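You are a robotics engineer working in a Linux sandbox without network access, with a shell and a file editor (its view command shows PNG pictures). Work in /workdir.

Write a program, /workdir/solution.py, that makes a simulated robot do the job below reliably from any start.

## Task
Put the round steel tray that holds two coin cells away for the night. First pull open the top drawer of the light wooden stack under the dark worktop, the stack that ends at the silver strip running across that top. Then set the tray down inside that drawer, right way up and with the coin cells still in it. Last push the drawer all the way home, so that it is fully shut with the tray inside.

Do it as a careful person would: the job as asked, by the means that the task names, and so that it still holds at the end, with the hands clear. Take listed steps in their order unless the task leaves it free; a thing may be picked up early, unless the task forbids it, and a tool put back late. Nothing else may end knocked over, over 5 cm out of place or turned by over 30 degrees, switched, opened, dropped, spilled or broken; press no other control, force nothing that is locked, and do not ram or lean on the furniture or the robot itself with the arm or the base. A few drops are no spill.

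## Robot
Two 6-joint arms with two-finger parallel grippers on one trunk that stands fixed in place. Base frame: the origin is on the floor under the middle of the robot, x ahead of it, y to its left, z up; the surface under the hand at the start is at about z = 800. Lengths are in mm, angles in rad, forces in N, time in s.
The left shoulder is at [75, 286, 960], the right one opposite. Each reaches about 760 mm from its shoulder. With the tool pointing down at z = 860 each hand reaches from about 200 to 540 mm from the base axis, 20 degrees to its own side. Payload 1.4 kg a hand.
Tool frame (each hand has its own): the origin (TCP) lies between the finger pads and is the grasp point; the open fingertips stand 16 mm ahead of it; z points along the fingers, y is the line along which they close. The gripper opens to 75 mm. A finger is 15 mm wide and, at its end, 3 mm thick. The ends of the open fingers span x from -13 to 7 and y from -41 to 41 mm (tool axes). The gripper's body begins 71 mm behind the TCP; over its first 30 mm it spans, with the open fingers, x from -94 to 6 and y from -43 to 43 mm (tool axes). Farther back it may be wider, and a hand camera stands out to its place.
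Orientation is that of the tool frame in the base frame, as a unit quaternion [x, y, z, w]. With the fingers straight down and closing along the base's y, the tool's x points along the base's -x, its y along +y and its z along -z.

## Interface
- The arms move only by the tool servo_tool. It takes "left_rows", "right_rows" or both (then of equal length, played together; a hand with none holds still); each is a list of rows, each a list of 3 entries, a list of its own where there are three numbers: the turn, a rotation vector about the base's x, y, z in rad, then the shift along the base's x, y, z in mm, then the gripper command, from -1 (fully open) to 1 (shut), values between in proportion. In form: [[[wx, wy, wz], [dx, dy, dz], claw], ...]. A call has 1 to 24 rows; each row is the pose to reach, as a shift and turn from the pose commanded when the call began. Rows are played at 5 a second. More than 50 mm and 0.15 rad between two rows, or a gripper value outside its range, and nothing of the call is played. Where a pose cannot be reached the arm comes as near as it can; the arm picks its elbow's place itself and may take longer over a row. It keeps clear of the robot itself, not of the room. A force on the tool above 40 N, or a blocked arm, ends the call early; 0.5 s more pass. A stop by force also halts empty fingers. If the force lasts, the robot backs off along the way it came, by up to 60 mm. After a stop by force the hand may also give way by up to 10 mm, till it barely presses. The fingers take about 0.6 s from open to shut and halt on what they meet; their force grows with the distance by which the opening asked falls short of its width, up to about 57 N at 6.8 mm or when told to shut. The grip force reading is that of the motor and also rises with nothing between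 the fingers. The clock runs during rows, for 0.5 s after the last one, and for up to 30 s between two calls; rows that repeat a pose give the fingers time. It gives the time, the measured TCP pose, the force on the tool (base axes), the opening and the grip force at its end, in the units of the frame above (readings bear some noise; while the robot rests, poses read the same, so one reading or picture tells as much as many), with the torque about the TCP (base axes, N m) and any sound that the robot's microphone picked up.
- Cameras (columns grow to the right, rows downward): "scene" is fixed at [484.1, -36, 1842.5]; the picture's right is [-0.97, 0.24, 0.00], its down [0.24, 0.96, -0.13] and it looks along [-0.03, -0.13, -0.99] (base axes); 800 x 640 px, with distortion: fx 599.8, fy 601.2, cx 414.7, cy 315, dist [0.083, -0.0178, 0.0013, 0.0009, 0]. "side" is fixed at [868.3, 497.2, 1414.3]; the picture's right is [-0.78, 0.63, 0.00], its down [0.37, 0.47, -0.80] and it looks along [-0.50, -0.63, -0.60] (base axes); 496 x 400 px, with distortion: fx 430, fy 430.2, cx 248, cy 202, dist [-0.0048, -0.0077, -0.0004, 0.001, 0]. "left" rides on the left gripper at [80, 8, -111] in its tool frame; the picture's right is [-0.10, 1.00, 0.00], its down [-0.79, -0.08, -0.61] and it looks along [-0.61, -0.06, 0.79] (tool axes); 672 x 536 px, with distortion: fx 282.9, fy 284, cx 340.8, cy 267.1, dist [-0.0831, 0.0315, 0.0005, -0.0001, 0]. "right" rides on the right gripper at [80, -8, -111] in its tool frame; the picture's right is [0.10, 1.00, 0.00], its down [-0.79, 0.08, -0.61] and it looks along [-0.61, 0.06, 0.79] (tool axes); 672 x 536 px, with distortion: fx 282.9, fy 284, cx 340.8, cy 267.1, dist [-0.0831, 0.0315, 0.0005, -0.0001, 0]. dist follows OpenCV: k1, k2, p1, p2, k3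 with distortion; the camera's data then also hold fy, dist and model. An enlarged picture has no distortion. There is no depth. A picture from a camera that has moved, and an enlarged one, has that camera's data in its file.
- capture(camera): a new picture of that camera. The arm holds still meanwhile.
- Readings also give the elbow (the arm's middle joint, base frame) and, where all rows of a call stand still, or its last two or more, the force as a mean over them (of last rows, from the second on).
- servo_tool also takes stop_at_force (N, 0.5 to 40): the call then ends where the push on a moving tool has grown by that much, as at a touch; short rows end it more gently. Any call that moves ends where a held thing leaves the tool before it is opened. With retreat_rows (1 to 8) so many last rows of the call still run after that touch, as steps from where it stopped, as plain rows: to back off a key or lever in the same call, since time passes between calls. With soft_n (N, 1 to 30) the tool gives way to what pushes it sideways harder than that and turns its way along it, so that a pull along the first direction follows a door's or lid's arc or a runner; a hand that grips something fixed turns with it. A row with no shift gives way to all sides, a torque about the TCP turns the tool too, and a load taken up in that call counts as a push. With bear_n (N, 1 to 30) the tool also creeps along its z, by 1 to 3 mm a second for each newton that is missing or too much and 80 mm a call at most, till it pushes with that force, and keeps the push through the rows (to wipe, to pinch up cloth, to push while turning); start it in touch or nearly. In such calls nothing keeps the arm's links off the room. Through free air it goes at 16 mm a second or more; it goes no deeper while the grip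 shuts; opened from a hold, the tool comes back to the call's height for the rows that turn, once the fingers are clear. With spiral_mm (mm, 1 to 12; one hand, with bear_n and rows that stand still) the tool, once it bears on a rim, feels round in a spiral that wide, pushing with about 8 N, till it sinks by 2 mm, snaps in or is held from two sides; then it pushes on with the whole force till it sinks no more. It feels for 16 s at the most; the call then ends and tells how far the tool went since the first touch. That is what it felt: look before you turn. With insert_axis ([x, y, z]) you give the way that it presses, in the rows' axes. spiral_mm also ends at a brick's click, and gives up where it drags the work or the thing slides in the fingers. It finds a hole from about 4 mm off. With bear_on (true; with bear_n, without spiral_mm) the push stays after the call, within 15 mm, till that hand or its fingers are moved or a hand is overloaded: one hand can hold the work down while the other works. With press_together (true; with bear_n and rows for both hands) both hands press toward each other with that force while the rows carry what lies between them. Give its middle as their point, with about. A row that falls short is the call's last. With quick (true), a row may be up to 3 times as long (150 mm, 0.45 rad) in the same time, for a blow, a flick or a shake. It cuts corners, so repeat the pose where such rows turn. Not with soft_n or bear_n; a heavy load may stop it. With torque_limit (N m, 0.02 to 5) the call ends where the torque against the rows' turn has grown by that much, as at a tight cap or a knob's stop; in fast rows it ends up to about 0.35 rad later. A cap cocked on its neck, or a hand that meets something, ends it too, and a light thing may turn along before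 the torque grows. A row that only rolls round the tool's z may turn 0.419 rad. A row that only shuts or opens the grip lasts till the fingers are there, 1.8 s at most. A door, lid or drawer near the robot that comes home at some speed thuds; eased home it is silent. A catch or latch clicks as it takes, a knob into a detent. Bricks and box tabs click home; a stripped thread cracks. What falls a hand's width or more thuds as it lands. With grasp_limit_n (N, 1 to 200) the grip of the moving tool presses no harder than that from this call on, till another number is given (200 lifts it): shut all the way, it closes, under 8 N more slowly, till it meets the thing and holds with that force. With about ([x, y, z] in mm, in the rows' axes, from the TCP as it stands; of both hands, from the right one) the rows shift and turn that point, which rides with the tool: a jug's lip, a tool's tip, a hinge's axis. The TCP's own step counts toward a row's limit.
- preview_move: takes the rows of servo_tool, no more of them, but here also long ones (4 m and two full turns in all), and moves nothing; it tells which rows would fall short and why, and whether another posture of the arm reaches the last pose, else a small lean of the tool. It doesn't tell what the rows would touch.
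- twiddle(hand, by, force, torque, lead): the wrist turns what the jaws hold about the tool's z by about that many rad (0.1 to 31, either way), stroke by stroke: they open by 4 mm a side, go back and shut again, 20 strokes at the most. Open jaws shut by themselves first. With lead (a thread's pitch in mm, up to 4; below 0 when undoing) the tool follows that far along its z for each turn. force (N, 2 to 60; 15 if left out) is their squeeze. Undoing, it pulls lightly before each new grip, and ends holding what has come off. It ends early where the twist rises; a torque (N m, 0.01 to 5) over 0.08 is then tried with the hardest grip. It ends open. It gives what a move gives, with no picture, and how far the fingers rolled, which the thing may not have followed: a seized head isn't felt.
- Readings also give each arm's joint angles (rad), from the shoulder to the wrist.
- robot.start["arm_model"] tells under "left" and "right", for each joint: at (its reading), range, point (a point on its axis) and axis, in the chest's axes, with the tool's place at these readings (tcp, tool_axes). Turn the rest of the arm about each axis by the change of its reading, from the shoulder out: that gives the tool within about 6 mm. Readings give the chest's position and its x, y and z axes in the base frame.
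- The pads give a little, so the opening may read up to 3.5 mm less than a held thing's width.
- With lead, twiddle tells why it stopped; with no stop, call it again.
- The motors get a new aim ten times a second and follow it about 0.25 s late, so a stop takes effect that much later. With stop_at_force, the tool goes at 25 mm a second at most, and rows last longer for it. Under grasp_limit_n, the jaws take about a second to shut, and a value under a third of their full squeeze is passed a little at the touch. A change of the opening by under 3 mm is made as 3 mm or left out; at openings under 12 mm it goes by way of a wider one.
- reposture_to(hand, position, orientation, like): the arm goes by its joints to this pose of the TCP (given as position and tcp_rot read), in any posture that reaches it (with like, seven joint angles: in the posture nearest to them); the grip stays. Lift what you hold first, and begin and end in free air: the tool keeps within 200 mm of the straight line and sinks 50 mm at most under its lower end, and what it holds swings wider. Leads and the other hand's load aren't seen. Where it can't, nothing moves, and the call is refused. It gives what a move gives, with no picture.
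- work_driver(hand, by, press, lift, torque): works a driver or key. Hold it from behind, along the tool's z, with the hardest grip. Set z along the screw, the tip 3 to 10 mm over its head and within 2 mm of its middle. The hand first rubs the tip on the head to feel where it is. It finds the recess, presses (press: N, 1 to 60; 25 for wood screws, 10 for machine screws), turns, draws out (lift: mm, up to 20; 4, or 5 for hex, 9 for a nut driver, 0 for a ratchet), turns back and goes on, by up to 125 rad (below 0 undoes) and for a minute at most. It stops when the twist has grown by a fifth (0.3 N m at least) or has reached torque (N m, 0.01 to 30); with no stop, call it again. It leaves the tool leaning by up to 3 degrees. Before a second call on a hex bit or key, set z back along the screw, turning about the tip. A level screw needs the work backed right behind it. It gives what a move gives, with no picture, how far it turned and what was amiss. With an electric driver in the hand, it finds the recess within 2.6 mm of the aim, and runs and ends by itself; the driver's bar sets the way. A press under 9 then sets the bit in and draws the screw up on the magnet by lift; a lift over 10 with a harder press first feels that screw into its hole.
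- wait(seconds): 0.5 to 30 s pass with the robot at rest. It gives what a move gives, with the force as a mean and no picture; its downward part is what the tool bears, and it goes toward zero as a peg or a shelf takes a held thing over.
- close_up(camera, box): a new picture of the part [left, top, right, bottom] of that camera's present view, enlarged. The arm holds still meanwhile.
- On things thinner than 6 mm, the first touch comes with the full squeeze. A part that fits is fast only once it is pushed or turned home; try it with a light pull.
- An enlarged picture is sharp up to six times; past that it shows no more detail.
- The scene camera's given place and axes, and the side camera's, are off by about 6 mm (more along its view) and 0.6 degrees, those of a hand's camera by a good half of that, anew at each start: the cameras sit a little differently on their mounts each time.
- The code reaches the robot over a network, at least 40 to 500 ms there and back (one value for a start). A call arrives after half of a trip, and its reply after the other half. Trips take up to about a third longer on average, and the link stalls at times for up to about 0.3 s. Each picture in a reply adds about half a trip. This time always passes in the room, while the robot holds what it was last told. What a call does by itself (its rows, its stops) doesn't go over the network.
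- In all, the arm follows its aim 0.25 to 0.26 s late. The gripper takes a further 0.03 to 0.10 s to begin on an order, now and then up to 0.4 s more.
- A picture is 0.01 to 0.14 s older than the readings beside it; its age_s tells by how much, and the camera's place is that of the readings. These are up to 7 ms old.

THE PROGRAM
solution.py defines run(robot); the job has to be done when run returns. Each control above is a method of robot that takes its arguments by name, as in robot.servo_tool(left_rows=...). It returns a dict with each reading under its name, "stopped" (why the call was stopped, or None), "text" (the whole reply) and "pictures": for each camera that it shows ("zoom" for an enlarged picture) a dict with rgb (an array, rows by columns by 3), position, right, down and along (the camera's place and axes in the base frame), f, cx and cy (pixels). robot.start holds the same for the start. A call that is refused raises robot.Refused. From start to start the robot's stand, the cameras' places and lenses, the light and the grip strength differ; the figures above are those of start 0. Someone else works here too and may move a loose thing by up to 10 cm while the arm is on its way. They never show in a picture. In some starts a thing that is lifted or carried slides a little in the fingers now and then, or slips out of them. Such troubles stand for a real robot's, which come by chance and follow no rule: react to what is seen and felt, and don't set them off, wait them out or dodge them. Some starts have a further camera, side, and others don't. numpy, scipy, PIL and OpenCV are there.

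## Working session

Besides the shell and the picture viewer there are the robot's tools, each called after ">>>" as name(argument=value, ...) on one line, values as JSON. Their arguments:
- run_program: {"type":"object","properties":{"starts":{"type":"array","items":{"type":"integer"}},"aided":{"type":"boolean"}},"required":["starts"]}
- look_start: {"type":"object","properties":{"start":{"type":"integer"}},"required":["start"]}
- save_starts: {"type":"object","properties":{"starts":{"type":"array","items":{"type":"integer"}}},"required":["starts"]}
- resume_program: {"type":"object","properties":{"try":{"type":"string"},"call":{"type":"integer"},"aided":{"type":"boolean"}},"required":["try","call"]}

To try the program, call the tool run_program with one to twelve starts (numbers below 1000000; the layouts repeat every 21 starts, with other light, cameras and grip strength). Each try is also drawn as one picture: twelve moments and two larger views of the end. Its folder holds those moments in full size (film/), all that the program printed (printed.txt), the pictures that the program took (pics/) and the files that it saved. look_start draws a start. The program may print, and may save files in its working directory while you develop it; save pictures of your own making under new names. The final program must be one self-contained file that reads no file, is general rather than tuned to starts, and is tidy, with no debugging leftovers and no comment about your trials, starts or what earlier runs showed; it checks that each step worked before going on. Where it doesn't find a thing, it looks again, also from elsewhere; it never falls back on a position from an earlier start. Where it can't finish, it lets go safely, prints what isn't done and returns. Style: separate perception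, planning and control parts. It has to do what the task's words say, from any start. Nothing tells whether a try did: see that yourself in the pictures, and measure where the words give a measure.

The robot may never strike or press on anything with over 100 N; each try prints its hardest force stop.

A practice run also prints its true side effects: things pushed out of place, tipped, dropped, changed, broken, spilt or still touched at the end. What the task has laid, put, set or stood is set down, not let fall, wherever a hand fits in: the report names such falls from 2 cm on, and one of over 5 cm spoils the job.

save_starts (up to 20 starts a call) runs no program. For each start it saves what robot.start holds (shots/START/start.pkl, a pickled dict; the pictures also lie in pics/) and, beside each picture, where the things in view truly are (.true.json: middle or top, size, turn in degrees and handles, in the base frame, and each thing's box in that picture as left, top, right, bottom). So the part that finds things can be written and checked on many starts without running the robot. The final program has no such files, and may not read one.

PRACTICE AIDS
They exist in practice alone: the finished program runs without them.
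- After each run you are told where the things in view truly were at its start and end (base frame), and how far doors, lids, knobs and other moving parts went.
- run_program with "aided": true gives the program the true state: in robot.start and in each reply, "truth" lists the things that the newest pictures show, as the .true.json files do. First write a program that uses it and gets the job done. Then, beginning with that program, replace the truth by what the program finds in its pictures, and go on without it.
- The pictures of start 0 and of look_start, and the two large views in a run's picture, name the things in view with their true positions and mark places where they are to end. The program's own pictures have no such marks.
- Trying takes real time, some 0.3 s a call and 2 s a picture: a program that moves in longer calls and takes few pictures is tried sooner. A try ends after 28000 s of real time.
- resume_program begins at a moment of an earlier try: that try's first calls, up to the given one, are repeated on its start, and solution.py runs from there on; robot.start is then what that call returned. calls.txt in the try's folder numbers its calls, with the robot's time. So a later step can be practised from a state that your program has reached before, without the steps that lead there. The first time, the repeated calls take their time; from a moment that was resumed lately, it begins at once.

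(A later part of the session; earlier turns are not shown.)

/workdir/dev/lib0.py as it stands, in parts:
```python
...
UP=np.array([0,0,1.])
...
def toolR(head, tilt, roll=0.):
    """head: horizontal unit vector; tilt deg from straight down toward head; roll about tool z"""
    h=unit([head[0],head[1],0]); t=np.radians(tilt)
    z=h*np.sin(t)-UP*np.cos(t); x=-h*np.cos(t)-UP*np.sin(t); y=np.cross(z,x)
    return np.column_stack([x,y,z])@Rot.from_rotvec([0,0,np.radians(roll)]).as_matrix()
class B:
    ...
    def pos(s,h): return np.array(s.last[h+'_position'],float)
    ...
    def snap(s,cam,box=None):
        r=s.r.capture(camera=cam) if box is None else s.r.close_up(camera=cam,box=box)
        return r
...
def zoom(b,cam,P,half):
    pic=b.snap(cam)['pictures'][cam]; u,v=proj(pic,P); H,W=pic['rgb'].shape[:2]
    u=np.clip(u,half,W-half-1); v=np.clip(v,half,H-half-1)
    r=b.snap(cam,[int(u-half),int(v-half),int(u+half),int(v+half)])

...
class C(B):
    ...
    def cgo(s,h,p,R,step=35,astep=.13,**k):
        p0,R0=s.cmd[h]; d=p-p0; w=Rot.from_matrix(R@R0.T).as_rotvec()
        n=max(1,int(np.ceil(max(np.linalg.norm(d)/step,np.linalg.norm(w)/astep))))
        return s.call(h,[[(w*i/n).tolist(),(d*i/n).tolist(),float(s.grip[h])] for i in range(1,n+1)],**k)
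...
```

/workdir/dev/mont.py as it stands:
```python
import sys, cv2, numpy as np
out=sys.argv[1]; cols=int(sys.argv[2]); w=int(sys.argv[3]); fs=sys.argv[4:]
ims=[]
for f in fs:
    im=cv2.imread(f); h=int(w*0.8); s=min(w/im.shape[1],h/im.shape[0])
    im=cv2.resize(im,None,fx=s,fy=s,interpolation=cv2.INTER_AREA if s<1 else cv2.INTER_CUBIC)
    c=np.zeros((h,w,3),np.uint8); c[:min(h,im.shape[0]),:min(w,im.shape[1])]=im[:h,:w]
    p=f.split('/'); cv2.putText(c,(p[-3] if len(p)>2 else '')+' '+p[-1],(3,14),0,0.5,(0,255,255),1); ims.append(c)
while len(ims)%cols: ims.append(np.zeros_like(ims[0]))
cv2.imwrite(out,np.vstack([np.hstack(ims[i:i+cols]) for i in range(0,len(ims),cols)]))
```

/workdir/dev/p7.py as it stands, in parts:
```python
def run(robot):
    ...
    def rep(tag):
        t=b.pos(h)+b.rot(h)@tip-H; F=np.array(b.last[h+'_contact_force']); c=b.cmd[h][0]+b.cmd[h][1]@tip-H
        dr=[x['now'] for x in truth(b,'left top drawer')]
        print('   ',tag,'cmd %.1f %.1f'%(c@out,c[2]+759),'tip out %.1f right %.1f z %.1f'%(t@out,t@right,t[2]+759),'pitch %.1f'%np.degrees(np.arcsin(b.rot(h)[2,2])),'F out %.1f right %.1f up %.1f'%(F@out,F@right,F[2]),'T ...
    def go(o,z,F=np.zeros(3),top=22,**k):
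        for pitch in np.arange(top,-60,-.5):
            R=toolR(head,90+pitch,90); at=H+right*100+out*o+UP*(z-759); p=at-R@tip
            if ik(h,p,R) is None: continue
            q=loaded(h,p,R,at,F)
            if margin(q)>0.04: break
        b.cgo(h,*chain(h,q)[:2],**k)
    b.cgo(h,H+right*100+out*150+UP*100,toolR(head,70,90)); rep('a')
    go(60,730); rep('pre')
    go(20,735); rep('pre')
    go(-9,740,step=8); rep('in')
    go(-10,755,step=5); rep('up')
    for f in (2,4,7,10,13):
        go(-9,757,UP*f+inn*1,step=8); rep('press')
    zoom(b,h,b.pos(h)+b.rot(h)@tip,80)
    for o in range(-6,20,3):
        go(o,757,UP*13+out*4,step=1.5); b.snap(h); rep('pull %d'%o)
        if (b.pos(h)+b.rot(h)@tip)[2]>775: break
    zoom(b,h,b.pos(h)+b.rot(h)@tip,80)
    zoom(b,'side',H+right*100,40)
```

>>> run_program(starts=[4], aided=true)

```text
start 4: the program ran to its end; ended at 33 s after 34 calls; force stops 0; side effects: none; picture: runs/010_start4/film.png
truly, at the start (base frame, mm): left top drawer middle [720.0, 156.0, 635.0], slid to 0.0 (shut 0.0, open 360.0); steel parts dish middle [672.0, 177.0, 815.0], turned -45.0 degrees; 480 GB drive middle [498.0, 654.0, 805.0], turned -41.0 degrees; 8 GB memory module middle [417.0, 728.0, 803.0], turned -51.0 degrees; far left top drawer middle [390.0, 486.0, 635.0], slid to 0.0 (shut 0.0, open 360.0); antistatic pad middle [523.0, 679.0, 801.0], turned -45.0 degrees; used 120 GB drive middle [587.0, 580.0, 805.0], turned 41.0 degrees; laptop battery pack middle [557.0, 741.0, 811.0], turned -43.0 degrees
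truly, at the end (base frame, mm): left top drawer middle [719.0, 156.0, 635.0], slid to 0.3 (shut 0.0, open 360.0); steel parts dish middle [672.0, 177.0, 815.0], turned -45.0 degrees; coin cell middle [682.0, 166.0, 816.0], turned -45.0 degrees; coin cell middle [661.0, 188.0, 816.0], turned -45.0 degrees; 480 GB drive middle [498.0, 654.0, 805.0], turned -41.0 degrees; 8 GB memory module middle [417.0, 728.0, 803.0], turned -51.0 degrees; far left top drawer middle [390.0, 486.0, 635.0], slid to 0.0 (shut 0.0, open 360.0); nylon spudger middle [804.0, 267.0, 802.0], turned -44.0 degrees; antistatic pad middle [523.0, 679.0, 801.0], turned -45.0 degrees; used 120 GB drive middle [587.0, 580.0, 805.0], turned 41.0 degrees; dust brush middle [820.0, 290.0, 808.0], turned -41.0 degrees; left second drawer middle [717.0, 154.0, 408.0], slid to 0.0 (shut 0.0, open 360.0); laptop battery pack middle [557.0, 741.0, 811.0], turned -43.0 degrees
truly, parts that move: left top drawer slides from 0 (shut) to 360 (open) mm: 0 at the start, 0 to 0.3 on the way, 0.3 at the end; far left top drawer slides from 0 (shut) to 360 (open) mm: 0 at the start, 0 to 0 on the way, 0 at the end; left second drawer slides from 0 (shut) to 360 (open) mm: 0 at the start, 0 to 0 on the way, 0 at the end
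9 -11  -7] 75.1 None
    in cmd -9.0 740.0 tip out -9.1 right 101.9 z 745.2 pitch 22.5 F out 9.0 right -5.0 up 8.0 T 0.06 [-0.0] [ -2 -13   9  -9  -2  -5] 75.1 None
    up cmd -10.0 755.0 tip out -7.8 right 100.3 z 746.4 pitch 17.5 F out -1.8 right 0.3 up -3.7 T -0.02 [-0.0] [ -1  21 -14   4   6   7] 75.1 None
    press cmd -13.1 783.5 tip out -7.9 right 100.8 z 757.1 pitch 14.5 F out -4.5 right 2.8 up -8.1 T 0.08 [0.0] [-3 35 -4 24  0  0] 75.1 None
    press cmd -15.9 808.9 tip out -8.2 right 100.9 z 757.9 pitch 11.7 F out -4.0 right 3.0 up -10.2 T 0.04 [0.0] [ -3  49   8  67  -1 -13] 75.1 None
    press cmd -19.9 847.0 tip out -8.7 right 101.3 z 758.9 pitch 8.0 F out -4.6 right 3.2 up -9.8 T -0.23 [0.1] [ -3  73  24 132   2 -28] 75.1 None
    press cmd -22.6 885.0 tip out -9.1 right 101.9 z 760.5 pitch 5.6 F out -4.9 right 3.1 up -16.1 T -0.04 [0.1] [ -3 100  36 190   0 -45] 75.1 None
    press cmd -24.7 922.7 tip out -8.5 right 102.3 z 751.7 pitch 1.3 F out -0.6 right 0.1 up -2.4 T -0.13 [0.3] [ -5 132  47 278   7 -68] 75.1 stopped in row 5 (right hand): the arm was blocked (hand on something outside); the commanded pose is now the measured one
    pull -6 cmd -17.2 905.6 tip out -3.4 right 110.0 z 750.8 pitch 1.4 F out 2.4 right -1.7 up 2.8 T -0.02 [0.3] [  0 129  21 265  10 -67] 75.1 None
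    pull -3 cmd -14.9 904.4 tip out -1.0 right 109.0 z 745.3 pitch 0.4 F out -3.7 right 0.8 up -2.5 T 0.02 [0.3] [  2 140   8 271  14 -63] 75.1 None
    pull 0 cmd -12.7 903.2 tip out 4.1 right 107.6 z 736.3 pitch -1.2 F out -3.3 right 1.4 up -4.5 T 0.04 [0.3] [  2 153   8 276  17 -60] 75.1 None
    pull 3 cmd -9.7 902.1 tip out 7.1 right 106.9 z 732.4 pitch -1.6 F out 0.7 right -0.4 up -0.5 T 0.03 [0.3] [  4 157   6 284  21 -63] 75.1 None
    pull 6 cmd -7.4 900.9 tip out 8.7 right 107.5 z 733.1 pitch -1.9 F out -4.2 right 2.2 up -5.2 T 0.02 [0.3] [  4 161  -3 282  24 -63] 75.1 None
    pull 9 cmd -5.1 899.6 tip out 11.5 right 107.4 z 732.0 pitch -2.4 F out -4.3 right 2.1 up -5.5 T 0.08 [0.3] [  6 162  -5 278  29 -65] 75.1 None
    pull 12 cmd -2.8 898.4 tip out 14.7 right 108.0 z 730.7 pitch -3.1 F out -3.9 right 2.1 up -6.7 T 0.04 [0.3] [  5 164  -9 281  31 -65] 75.1 None
    pull 15 cmd 0.2 897.4 tip out 17.4 right 107.8 z 728.9 pitch -3.4 F out -4.2 right 1.7 up -4.8 T 0.01 [0.3] [  6 167 -16 291  25 -68] 75.1 None
    pull 18 cmd 2.5 896.1 tip out 18.5 right 108.8 z 729.0 pitch -3.5 F out -2.8 right 1.0 up -4.0 T -0.02 [0.3] [  5 174 -28 285  31 -68] 75.1 None
```

```bash
cd /workdir; d=$(ls -d runs/* | tail -1); cat $d/printed.txt | head -24
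```

```text
    a cmd 147.8 818.3 tip out 148.8 right 97.5 z 820.2 pitch -20.5 F out 3.4 right -3.4 up 3.0 T -0.09 [0.0] [  3 -15   4  21  -1  -9] 75.1 None
    pre cmd 60.0 730.0 tip out 60.5 right 103.5 z 732.6 pitch 1.6 F out 4.6 right -2.8 up 6.1 T -0.10 [0.0] [ -5 -15   7  17  -4  -6] 75.1 None
    pre cmd 20.0 735.0 tip out 20.1 right 103.4 z 739.7 pitch 8.9 F out 6.9 right -3.7 up 7.7 T 0.03 [0.0] [ -6 -16   7   9 -11  -7] 75.1 None
    in cmd -9.0 740.0 tip out -9.1 right 101.9 z 745.2 pitch 22.5 F out 9.0 right -5.0 up 8.0 T 0.06 [-0.0] [ -2 -13   9  -9  -2  -5] 75.1 None
    up cmd -10.0 755.0 tip out -7.8 right 100.3 z 746.4 pitch 17.5 F out -1.8 right 0.3 up -3.7 T -0.02 [-0.0] [ -1  21 -14   4   6   7] 75.1 None
    press cmd -13.1 783.5 tip out -7.9 right 100.8 z 757.1 pitch 14.5 F out -4.5 right 2.8 up -8.1 T 0.08 [0.0] [-3 35 -4 24  0  0] 75.1 None
    press cmd -15.9 808.9 tip out -8.2 right 100.9 z 757.9 pitch 11.7 F out -4.0 right 3.0 up -10.2 T 0.04 [0.0] [ -3  49   8  67  -1 -13] 75.1 None
    press cmd -19.9 847.0 tip out -8.7 right 101.3 z 758.9 pitch 8.0 F out -4.6 right 3.2 up -9.8 T -0.23 [0.1] [ -3  73  24 132   2 -28] 75.1 None
    press cmd -22.6 885.0 tip out -9.1 right 101.9 z 760.5 pitch 5.6 F out -4.9 right 3.1 up -16.1 T -0.04 [0.1] [ -3 100  36 190   0 -45] 75.1 None
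    press cmd -24.7 922.7 tip out -8.5 right 102.3 z 751.7 pitch 1.3 F out -0.6 right 0.1 up -2.4 T -0.13 [0.3] [ -5 132  47 278   7 -68] 75.1 stopped in row 5 (right hand): the arm was blocked (hand on something outside); the commanded pose is now the measured one
    pull -6 cmd -17.2 905.6 tip out -3.4 right 110.0 z 750.8 pitch 1.4 F out 2.4 right -1.7 up 2.8 T -0.02 [0.3] [  0 129  21 265  10 -67] 75.1 None
    pull -3 cmd -14.9 904.4 tip out -1.0 right 109.0 z 745.3 pitch 0.4 F out -3.7 right 0.8 up -2.5 T 0.02 [0.3] [  2 140   8 271  14 -63] 75.1 None
    pull 0 cmd -12.7 903.2 tip out 4.1 right 107.6 z 736.3 pitch -1.2 F out -3.3 right 1.4 up -4.5 T 0.04 [0.3] [  2 153   8 276  17 -60] 75.1 None
    pull 3 cmd -9.7 902.1 tip out 7.1 right 106.9 z 732.4 pitch -1.6 F out 0.7 right -0.4 up -0.5 T 0.03 [0.3] [  4 157   6 284  21 -63] 75.1 None
    pull 6 cmd -7.4 900.9 tip out 8.7 right 107.5 z 733.1 pitch -1.9 F out -4.2 right 2.2 up -5.2 T 0.02 [0.3] [  4 161  -3 282  24 -63] 75.1 None
    pull 9 cmd -5.1 899.6 tip out 11.5 right 107.4 z 732.0 pitch -2.4 F out -4.3 right 2.1 up -5.5 T 0.08 [0.3] [  6 162  -5 278  29 -65] 75.1 None
    pull 12 cmd -2.8 898.4 tip out 14.7 right 108.0 z 730.7 pitch -3.1 F out -3.9 right 2.1 up -6.7 T 0.04 [0.3] [  5 164  -9 281  31 -65] 75.1 None
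    pull 15 cmd 0.2 897.4 tip out 17.4 right 107.8 z 728.9 pitch -3.4 F out -4.2 right 1.7 up -4.8 T 0.01 [0.3] [  6 167 -16 291  25 -68] 75.1 None
    pull 18 cmd 2.5 896.1 tip out 18.5 right 108.8 z 729.0 pitch -3.5 F out -2.8 right 1.0 up -4.0 T -0.02 [0.3] [  5 174 -28 285  31 -68] 75.1 None
```

```bash
cd /workdir/dev; python3 - <<'EOF'
s=open('p7.py').read()
a=s.index("    b.cgo(h,H+right*100+out*150")
s=s[:a].replace('top=22','top=-3').replace("b.last[h+'_finger_gap']","b.last[h+'_finger_gap'],b.last[h+'_grasp_force']")+'''    b.cgo(h,H+right*100+out*150+UP*100,toolR(head,70,90)); rep('a')
    go(60,735); rep('pre')
    go(20,735); rep('pre')
    go(-12,735,step=4); rep('in')
    b.grip[h]=1.; tip[1]=sg*25
    go(-12,752,step=5,grasp_limit_n=25); rep('close')
    go(-12,752,step=5); rep('close')
    zoom(b,h,b.pos(h),120)
    for o in range(-8,50,4):
        go(o,752,out*4,step=2); b.snap(h); rep('pull %d'%o)
        if b.last['stopped']: break
    zoom(b,h,b.pos(h),120)
    zoom(b,'side',H+right*100,40)
'''
open('p8.py','w').write(s)
EOF
cat lib0.py p8.py > ../solution.py
```

```text
(no output)
```

>>> run_program(starts=[4], aided=true)

```text
start 4: the program ran to its end; ended at 38 s after 42 calls; force stops 0; side effects: none; picture: runs/011_start4/film.png
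truly, at the start (base frame, mm): left top drawer middle [720.0, 156.0, 635.0], slid to 0.0 (shut 0.0, open 360.0); steel parts dish middle [672.0, 177.0, 815.0], turned -45.0 degrees; 480 GB drive middle [498.0, 654.0, 805.0], turned -41.0 degrees; 8 GB memory module middle [417.0, 728.0, 803.0], turned -51.0 degrees; far left top drawer middle [390.0, 486.0, 635.0], slid to 0.0 (shut 0.0, open 360.0); antistatic pad middle [523.0, 679.0, 801.0], turned -45.0 degrees; used 120 GB drive middle [587.0, 580.0, 805.0], turned 41.0 degrees; laptop battery pack middle [557.0, 741.0, 811.0], turned -43.0 degrees
truly, at the end (base frame, mm): left top drawer middle [709.0, 146.0, 635.0], slid to 15.5 (shut 0.0, open 360.0); steel parts dish middle [672.0, 177.0, 815.0], turned -45.0 degrees; coin cell middle [682.0, 166.0, 816.0], turned -45.0 degrees; coin cell middle [661.0, 188.0, 816.0], turned -45.0 degrees; 480 GB drive middle [498.0, 654.0, 805.0], turned -41.0 degrees; 8 GB memory module middle [417.0, 728.0, 803.0], turned -51.0 degrees; far left top drawer middle [390.0, 486.0, 635.0], slid to 0.0 (shut 0.0, open 360.0); antistatic pad middle [523.0, 679.0, 801.0], turned -45.0 degrees; used 120 GB drive middle [587.0, 580.0, 805.0], turned 41.0 degrees; nylon spudger middle [804.0, 267.0, 802.0], turned -44.0 degrees; laptop battery pack middle [557.0, 741.0, 811.0], turned -43.0 degrees; left second drawer middle [717.0, 154.0, 408.0], slid to 0.0 (shut 0.0, open 360.0); dust brush middle [820.0, 290.0, 808.0], turned -41.0 degrees
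truly, parts that move: left top drawer slides from 0 (shut) to 360 (open) mm: 0 at the start, 0 to 15.5 on the way, 15.5 at the end; far left top drawer slides from 0 (shut) to 360 (open) mm: 0 at the start, 0 to 0 on the way, 0 at the end; left second drawer slides from 0 (shut) to 360 (open) mm: 0 at the start, 0 to 0 on the way, 0 at the end
8 up -6.4 T 0.04 [-0.0] [-6  0 -2 -4 -6 -5] 53.1 0.0 None
    close cmd -12.0 752.0 tip out -11.1 right 102.5 z 754.0 pitch -2.6 F out -0.9 right 0.5 up -0.8 T 0.08 [-0.0] [-6  0 -2 -6 -6 -3] 50.8 20.9 None
    pull -8 cmd -0.6 739.3 tip out -9.1 right 105.6 z 753.3 pitch -2.9 F out -10.2 right 3.5 up -3.0 T -0.30 [-0.0] [  9  -5 -25  -7  14  -4] 50.5 26.1 None
    pull -4 cmd 3.4 739.4 tip out -8.8 right 105.8 z 753.6 pitch -2.9 F out -16.0 right 5.5 up -4.8 T -0.26 [-0.0] [ 16  -5 -35   4  36  -9] 50.5 25.9 None
    pull 0 cmd 7.5 739.4 tip out -8.2 right 106.3 z 754.1 pitch -3.2 F out -23.0 right 7.3 up -8.2 T -0.11 [0.1] [ 25  -7 -41  18  59 -16] 50.5 26.4 None
    pull 4 cmd 11.5 739.5 tip out -6.8 right 106.3 z 753.5 pitch -3.5 F out -23.3 right 7.8 up -6.3 T -0.05 [1.3] [ 29  -8 -50  31  68 -26] 50.5 25.2 None
    pull 8 cmd 15.5 739.6 tip out -3.5 right 106.7 z 753.5 pitch -3.2 F out -24.0 right 6.4 up -6.9 T -0.05 [4.0] [ 33  -7 -50  27  79 -40] 50.2 23.6 None
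    pull 12 cmd 19.5 739.7 tip out -0.7 right 106.6 z 753.5 pitch -3.2 F out -23.3 right 5.8 up -6.5 T -0.12 [6.5] [ 35  -6 -54  29  84 -46] 49.9 22.9 None
    pull 16 cmd 23.5 739.8 tip out 4.3 right 106.7 z 753.1 pitch -3.2 F out -22.3 right 5.9 up -6.3 T -0.20 [11.1] [ 36  -9 -42  18  92 -53] 49.9 22.0 None
    pull 20 cmd 27.5 739.8 tip out 7.3 right 106.7 z 753.4 pitch -3.1 F out -23.0 right 4.0 up -5.6 T -0.13 [14.0] [ 39  -9 -44  22  95 -55] 49.9 21.5 None
    pull 24 cmd 31.5 739.9 tip out 30.5 right 105.0 z 741.2 pitch -4.8 F out -4.7 right 3.1 up -4.7 T -0.11 [15.5] [-1 -4 -1  8  5 -2] 17.7 0.1 None
    pull 28 cmd 35.5 740.0 tip out 34.1 right 105.1 z 740.0 pitch -4.7 F out -4.1 right 2.4 up -2.9 T -0.11 [15.5] [  0   2 -11   8   3  -1] 0.0 41.1 None
    pull 32 cmd 39.5 740.1 tip out 39.5 right 102.2 z 735.1 pitch -5.1 F out -4.5 right 1.9 up -5.0 T 0.01 [15.5] [ 4  9 -5  5  5 -1] 0.0 41.0 None
    pull 36 cmd 43.5 740.2 tip out 43.6 right 101.5 z 731.4 pitch -5.7 F out -4.2 right 3.2 up -6.2 T -0.07 [15.5] [ 4 15 -8 12  8 -1] 0.0 40.8 None
    pull 40 cmd 47.5 740.3 tip out 48.6 right 100.6 z 729.1 pitch -5.9 F out -3.0 right 1.2 up -3.4 T -0.08 [15.5] [ 6 19 -9  9  8  0] 0.0 40.7 None
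    pull 44 cmd 51.5 740.4 tip out 53.3 right 100.3 z 729.0 pitch -5.9 F out -3.3 right 0.6 up -4.5 T -0.06 [15.5] [ 5 18 -5  8  9  0] 0.0 40.9 None
    pull 48 cmd 55.5 740.5 tip out 57.7 right 100.8 z 729.8 pitch -5.8 F out -3.3 right 1.1 up -3.9 T -0.09 [15.5] [ 4 16 -1  6  8 -2] 0.0 40.7 None
```

```bash
cd /workdir; d=$(ls -d runs/* | tail -1); cat $d/printed.txt | head -10;  python3 dev/mont.py /tmp/m.png 3 672 $(ls $d/pics/*zoom*.png)
```

```text
    a cmd 147.8 818.3 tip out 149.1 right 96.0 z 819.3 pitch -20.4 F out 3.8 right -3.7 up 3.2 T -0.08 [0.0] [  3 -14   7  14  -4  -6] 75.1 0.0 None
    pre cmd 60.0 735.0 tip out 60.3 right 102.6 z 738.8 pitch -3.1 F out 3.5 right -1.9 up 4.1 T -0.11 [0.0] [ -5 -17   6  13  -4  -8] 75.1 0.1 None
    pre cmd 20.0 735.0 tip out 19.7 right 103.8 z 741.8 pitch -2.3 F out 7.1 right -3.5 up 6.5 T 0.10 [0.0] [ -6 -10   0  -4  -6  -6] 75.1 0.1 None
    in cmd -12.0 735.0 tip out -11.4 right 102.8 z 742.2 pitch -2.3 F out 6.3 right -2.2 up 4.4 T -0.04 [-0.0] [ -6 -15  12 -10  -7  -8] 75.1 0.1 None
    close cmd -12.0 752.0 tip out -11.0 right 102.7 z 753.5 pitch -2.7 F out -5.7 right 1.8 up -6.4 T 0.04 [-0.0] [-6  0 -2 -4 -6 -5] 53.1 0.0 None
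    close cmd -12.0 752.0 tip out -11.1 right 102.5 z 754.0 pitch -2.6 F out -0.9 right 0.5 up -0.8 T 0.08 [-0.0] [-6  0 -2 -6 -6 -3] 50.8 20.9 None
    pull -8 cmd -0.6 739.3 tip out -9.1 right 105.6 z 753.3 pitch -2.9 F out -10.2 right 3.5 up -3.0 T -0.30 [-0.0] [  9  -5 -25  -7  14  -4] 50.5 26.1 None
    pull -4 cmd 3.4 739.4 tip out -8.8 right 105.8 z 753.6 pitch -2.9 F out -16.0 right 5.5 up -4.8 T -0.26 [-0.0] [ 16  -5 -35   4  36  -9] 50.5 25.9 None
    pull 0 cmd 7.5 739.4 tip out -8.2 right 106.3 z 754.1 pitch -3.2 F out -23.0 right 7.3 up -8.2 T -0.11 [0.1] [ 25  -7 -41  18  59 -16] 50.5 26.4 None
    pull 4 cmd 11.5 739.5 tip out -6.8 right 106.3 z 753.5 pitch -3.5 F out -23.3 right 7.8 up -6.3 T -0.05 [1.3] [ 29  -8 -50  31  68 -26] 50.5 25.2 None
```

View /tmp/m.png

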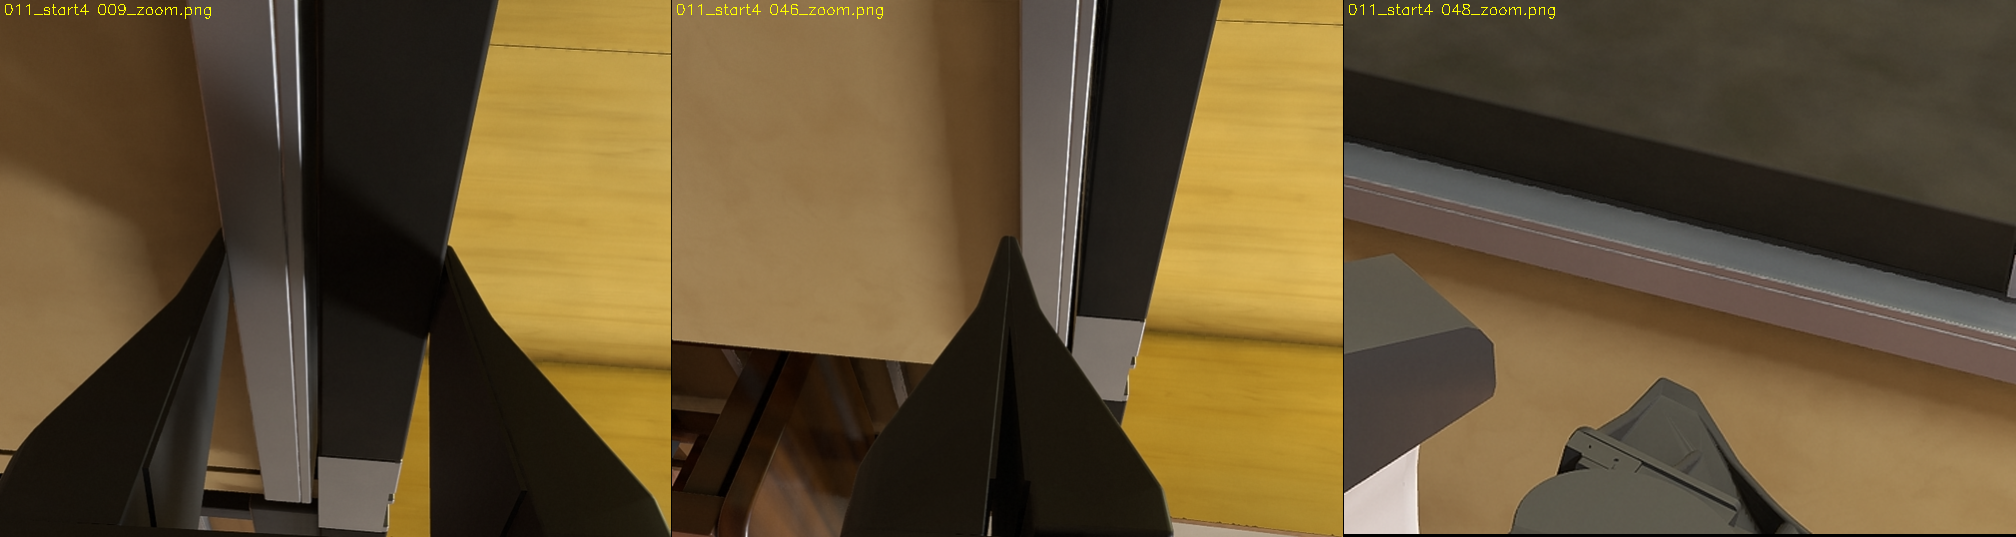

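```bash
cd /workdir/dev; python3 - <<'EOF'
s=open('p8.py').read()
a=s.index("    zoom(b,h,b.pos(h),120)")
s=s[:a]+'''    go(-4,752,out*4,step=2); rep('pull')
    go(16,752,out*4,step=2); rep('pull')
    go(4,752,step=4); rep('relax')
    b.grip[h]=-0.2; tip[1]=sg*22.5
    go(4,741,step=4); go(4,741); rep('open')
    go(-3,741,step=4); rep('in')
    b.grip[h]=1.; tip[1]=sg*9
    go(-3,752,step=2,grasp_limit_n=200); go(-3,752); rep('close')
    zoom(b,h,b.pos(h),120)
    for o in list(range(10,60,15))+list(range(80,350,40)):
        go(o,752,out*4,step=8); b.snap(h); rep('pull %d'%o)
        if b.last['stopped']: break
    b.snap('side'); b.snap('scene')
    h2='left'
    b.cgo(h2,H+out*160-right*200+UP*220,toolR(right,10)); b.snap(h2)
    b.cgo(h2,H+out*160-right*130+UP*100,toolR(right,0)); b.snap(h2)
    b.cgo(h2,H+out*180-right*130+UP*100,toolR(right,0,-90)); b.snap(h2)
    b.snap('side'); b.snap('scene')
'''
open('p9.py','w').write(s)
EOF
cat lib0.py p9.py > ../solution.py
```

```text
(no output)
```

>>> run_program(starts=[4], aided=true)

```text
start 4: the program ran to its end; ended at 37 s after 32 calls; force stops 1, the hardest at 46 N; side effects: none; picture: runs/012_start4/film.png
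truly, at the start (base frame, mm): left top drawer middle [720.0, 156.0, 635.0], slid to 0.0 (shut 0.0, open 360.0); steel parts dish middle [672.0, 177.0, 815.0], turned -45.0 degrees; 480 GB drive middle [498.0, 654.0, 805.0], turned -41.0 degrees; 8 GB memory module middle [417.0, 728.0, 803.0], turned -51.0 degrees; far left top drawer middle [390.0, 486.0, 635.0], slid to 0.0 (shut 0.0, open 360.0); antistatic pad middle [523.0, 679.0, 801.0], turned -45.0 degrees; used 120 GB drive middle [587.0, 580.0, 805.0], turned 41.0 degrees; laptop battery pack middle [557.0, 741.0, 811.0], turned -43.0 degrees
truly, at the end (base frame, mm): left top drawer middle [713.0, 149.0, 635.0], slid to 10.0 (shut 0.0, open 360.0); steel parts dish middle [672.0, 177.0, 815.0], turned -45.0 degrees; coin cell middle [682.0, 166.0, 816.0], turned -45.0 degrees; coin cell middle [661.0, 188.0, 816.0], turned -45.0 degrees; nylon spudger middle [804.0, 267.0, 802.0], turned -44.0 degrees; dust brush middle [820.0, 290.0, 808.0], turned -41.0 degrees; left second drawer middle [717.0, 154.0, 408.0], slid to 0.0 (shut 0.0, open 360.0)
truly, parts that move: left top drawer slides from 0 (shut) to 360 (open) mm: 0 at the start, 0 to 10.2 on the way, 10 at the end; far left top drawer slides from 0 (shut) to 360 (open) mm: 0 at the start, 0 to 0 on the way, 0 at the end; left second drawer slides from 0 (shut) to 360 (open) mm: 0 at the start, 0 to 0 on the way, 0 at the end
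    a cmd 147.8 818.3 tip out 149.1 right 96.0 z 819.3 pitch -20.4 F out 3.8 right -3.7 up 3.2 T -0.08 [0.0] [  3 -14   7  14  -4  -6] 75.1 0.0 None
    pre cmd 60.0 735.0 tip out 60.3 right 102.6 z 738.8 pitch -3.1 F out 3.5 right -1.9 up 4.1 T -0.11 [0.0] [ -5 -17   6  13  -4  -8] 75.1 0.1 None
    pre cmd 20.0 735.0 tip out 19.7 right 103.8 z 741.8 pitch -2.3 F out 7.1 right -3.5 up 6.5 T 0.10 [0.0] [ -6 -10   0  -4  -6  -6] 75.1 0.1 None
    in cmd -12.0 735.0 tip out -11.4 right 102.8 z 742.2 pitch -2.3 F out 6.3 right -2.2 up 4.4 T -0.04 [-0.0] [ -6 -15  12 -10  -7  -8] 75.1 0.1 None
    close cmd -12.0 752.0 tip out -11.0 right 102.7 z 753.5 pitch -2.7 F out -5.7 right 1.8 up -6.4 T 0.04 [-0.0] [-6  0 -2 -4 -6 -5] 53.1 0.0 None
    close cmd -12.0 752.0 tip out -11.1 right 102.5 z 754.0 pitch -2.6 F out -0.9 right 0.5 up -0.8 T 0.08 [-0.0] [-6  0 -2 -6 -6 -3] 50.8 20.9 None
    pull cmd 3.4 739.4 tip out -8.8 right 105.9 z 753.1 pitch -2.9 F out -13.1 right 3.6 up -2.9 T 0.02 [0.0] [ 14  -3 -37   3  32  -9] 50.5 25.4 None
    pull cmd 23.5 739.8 tip out 2.9 right 106.6 z 753.4 pitch -3.1 F out -22.4 right 4.9 up -6.1 T -0.13 [9.9] [ 35  -4 -56  27  81 -50] 49.9 22.5 None
    relax cmd 4.0 752.0 tip out 1.9 right 105.7 z 753.2 pitch -3.0 F out 0.8 right -2.8 up 2.8 T 0.26 [10.2] [  7 -13   9   2  49 -51] 49.9 22.8 None
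    open cmd 4.0 741.0 tip out 0.4 right 105.0 z 755.4 pitch -1.4 F out 1.8 right -3.0 up 3.2 T 0.09 [9.0] [  3 -27  10 -15  22 -32] 49.6 20.9 None
    in cmd -3.0 741.0 tip out -1.8 right 102.2 z 755.5 pitch -0.7 F out 11.0 right -4.0 up 5.6 T 0.37 [8.7] [ -5 -20  21 -46  -9 -22] 49.6 20.6 None
    close cmd -3.0 752.0 tip out -2.2 right 101.8 z 769.2 pitch -0.2 F out 7.6 right -2.8 up 4.6 T 0.41 [8.4] [ -4 -21  18 -49 -12 -17] 49.3 52.1 None
    pull 10 cmd 16.9 741.1 tip out 0.2 right 105.0 z 769.0 pitch -0.5 F out -15.8 right 5.0 up -4.0 T -0.04 [8.3] [ 20 -16 -45 -16  28 -22] 49.3 50.9 None
    pull 25 cmd 31.9 741.4 tip out 3.0 right 105.3 z 766.8 pitch -2.0 F out -32.0 right 8.1 up -8.0 T -0.18 [9.1] [ 43 -20 -73  46  87 -40] 49.3 51.8 None
    pull 40 cmd 47.0 741.7 tip out 1.8 right 110.9 z 769.6 pitch -2.6 F out -3.4 right 1.3 up -2.6 T 0.01 [10.0] [  64  -15 -139  119  136  -57] 49.9 0.0 stopped in row 2 (right hand): the force on the tool passed its limit at 46 N (the readings are from after the stop); the commanded pose is now the measured one
```

```bash
cd /workdir; d=$(ls -d runs/* | tail -1); cat $d/printed.txt | head -14;  python3 dev/mont.py /tmp/m.png 3 672 $(ls $d/pics/*zoom*.png) $(ls $d/pics/*.png | tail -8)
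```

```text
    a cmd 147.8 818.3 tip out 149.1 right 96.0 z 819.3 pitch -20.4 F out 3.8 right -3.7 up 3.2 T -0.08 [0.0] [  3 -14   7  14  -4  -6] 75.1 0.0 None
    pre cmd 60.0 735.0 tip out 60.3 right 102.6 z 738.8 pitch -3.1 F out 3.5 right -1.9 up 4.1 T -0.11 [0.0] [ -5 -17   6  13  -4  -8] 75.1 0.1 None
    pre cmd 20.0 735.0 tip out 19.7 right 103.8 z 741.8 pitch -2.3 F out 7.1 right -3.5 up 6.5 T 0.10 [0.0] [ -6 -10   0  -4  -6  -6] 75.1 0.1 None
    in cmd -12.0 735.0 tip out -11.4 right 102.8 z 742.2 pitch -2.3 F out 6.3 right -2.2 up 4.4 T -0.04 [-0.0] [ -6 -15  12 -10  -7  -8] 75.1 0.1 None
    close cmd -12.0 752.0 tip out -11.0 right 102.7 z 753.5 pitch -2.7 F out -5.7 right 1.8 up -6.4 T 0.04 [-0.0] [-6  0 -2 -4 -6 -5] 53.1 0.0 None
    close cmd -12.0 752.0 tip out -11.1 right 102.5 z 754.0 pitch -2.6 F out -0.9 right 0.5 up -0.8 T 0.08 [-0.0] [-6  0 -2 -6 -6 -3] 50.8 20.9 None
    pull cmd 3.4 739.4 tip out -8.8 right 105.9 z 753.1 pitch -2.9 F out -13.1 right 3.6 up -2.9 T 0.02 [0.0] [ 14  -3 -37   3  32  -9] 50.5 25.4 None
    pull cmd 23.5 739.8 tip out 2.9 right 106.6 z 753.4 pitch -3.1 F out -22.4 right 4.9 up -6.1 T -0.13 [9.9] [ 35  -4 -56  27  81 -50] 49.9 22.5 None
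    relax cmd 4.0 752.0 tip out 1.9 right 105.7 z 753.2 pitch -3.0 F out 0.8 right -2.8 up 2.8 T 0.26 [10.2] [  7 -13   9   2  49 -51] 49.9 22.8 None
    open cmd 4.0 741.0 tip out 0.4 right 105.0 z 755.4 pitch -1.4 F out 1.8 right -3.0 up 3.2 T 0.09 [9.0] [  3 -27  10 -15  22 -32] 49.6 20.9 None
    in cmd -3.0 741.0 tip out -1.8 right 102.2 z 755.5 pitch -0.7 F out 11.0 right -4.0 up 5.6 T 0.37 [8.7] [ -5 -20  21 -46  -9 -22] 49.6 20.6 None
    close cmd -3.0 752.0 tip out -2.2 right 101.8 z 769.2 pitch -0.2 F out 7.6 right -2.8 up 4.6 T 0.41 [8.4] [ -4 -21  18 -49 -12 -17] 49.3 52.1 None
    pull 10 cmd 16.9 741.1 tip out 0.2 right 105.0 z 769.0 pitch -0.5 F out -15.8 right 5.0 up -4.0 T -0.04 [8.3] [ 20 -16 -45 -16  28 -22] 49.3 50.9 None
    pull 25 cmd 31.9 741.4 tip out 3.0 right 105.3 z 766.8 pitch -2.0 F out -32.0 right 8.1 up -8.0 T -0.18 [9.1] [ 43 -20 -73  46  87 -40] 49.3 51.8 None
```

View /tmp/m.png

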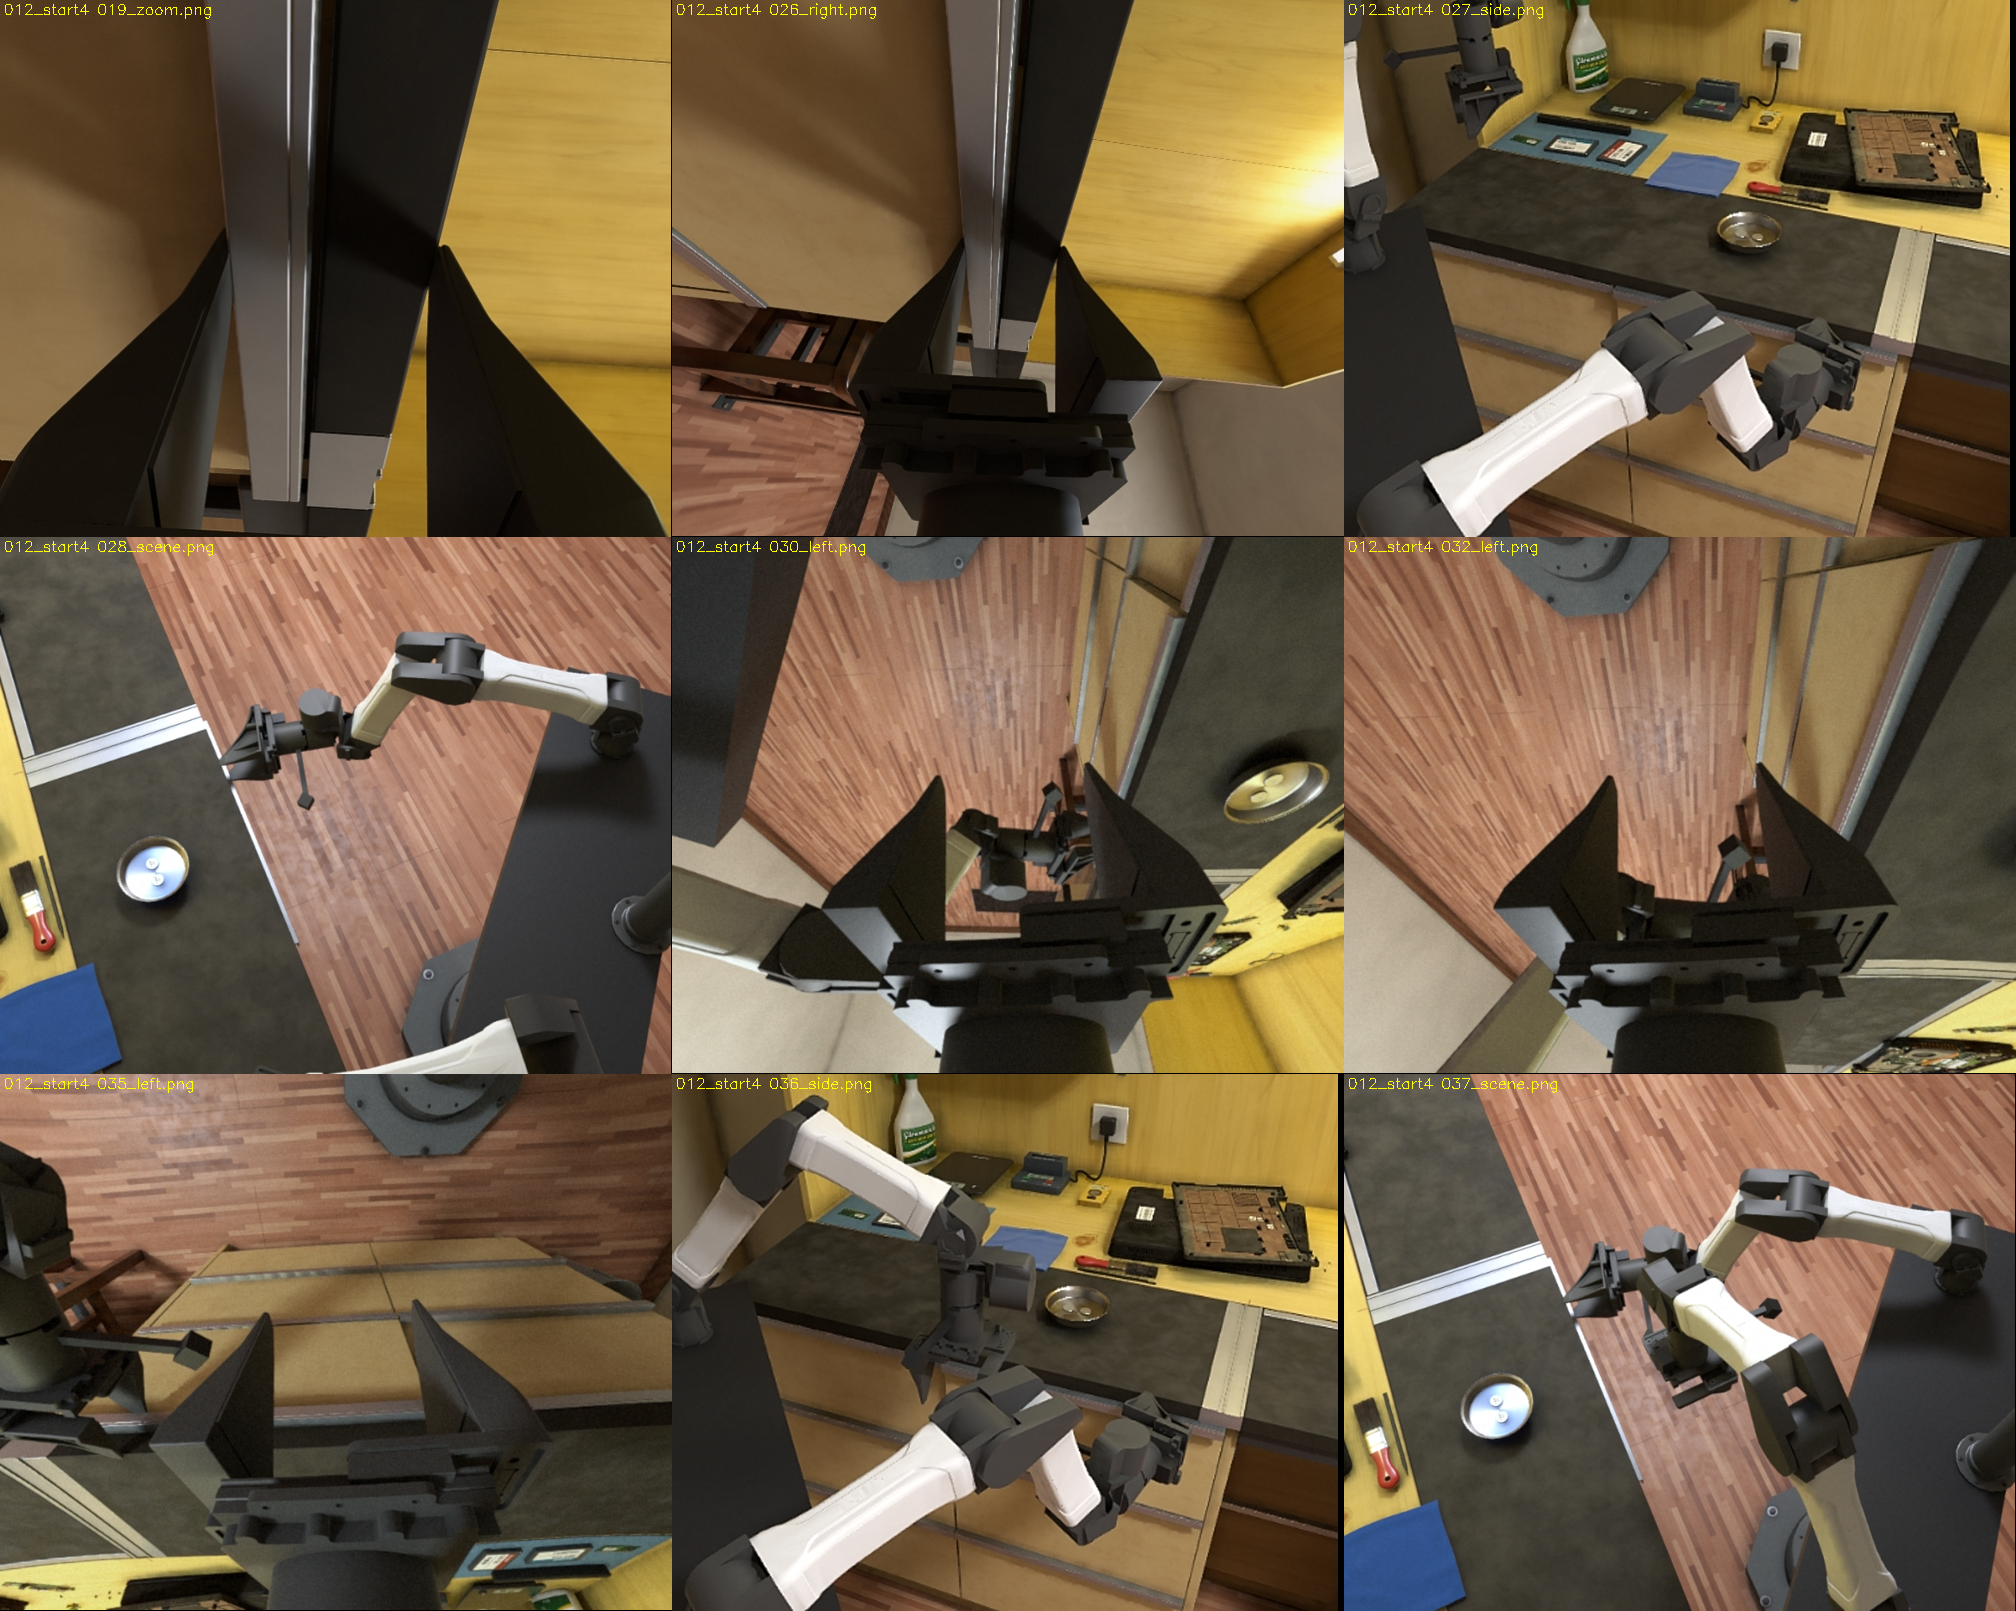

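```bash
cd /workdir/dev; python3 - <<'EOF'
s=open('p9.py').read().replace('top=-3','top=-8')
a=s.index("    go(16,752,out*4"); c=s.index("    zoom(b,h,b.pos(h),120)")
s=s[:a]+'''    go(16,752,out*4,step=2); rep('pull')
    go(20,752,out*4,step=2); rep('pull')
    go(8,752,step=4); rep('relax')
    b.grip[h]=-1.; tip[1]=sg*37.5
    go(8,741,step=4); go(8,741); rep('open')
    go(35,741,step=8); rep('back')
    b.grip[h]=0.; tip[1]=sg*19
    go(35,741,step=4,top=-3); rep('half')
    go(3,741,step=4,top=-3); rep('in')
    b.grip[h]=1.; tip[1]=sg*9
    go(3,752,step=2,top=-3,grasp_limit_n=200); go(3,752,top=-3); rep('close')
'''+s[c:]
open('p9.py','w').write(s)
EOF
cat lib0.py p9.py > ../solution.py
```

```text
(no output)
```

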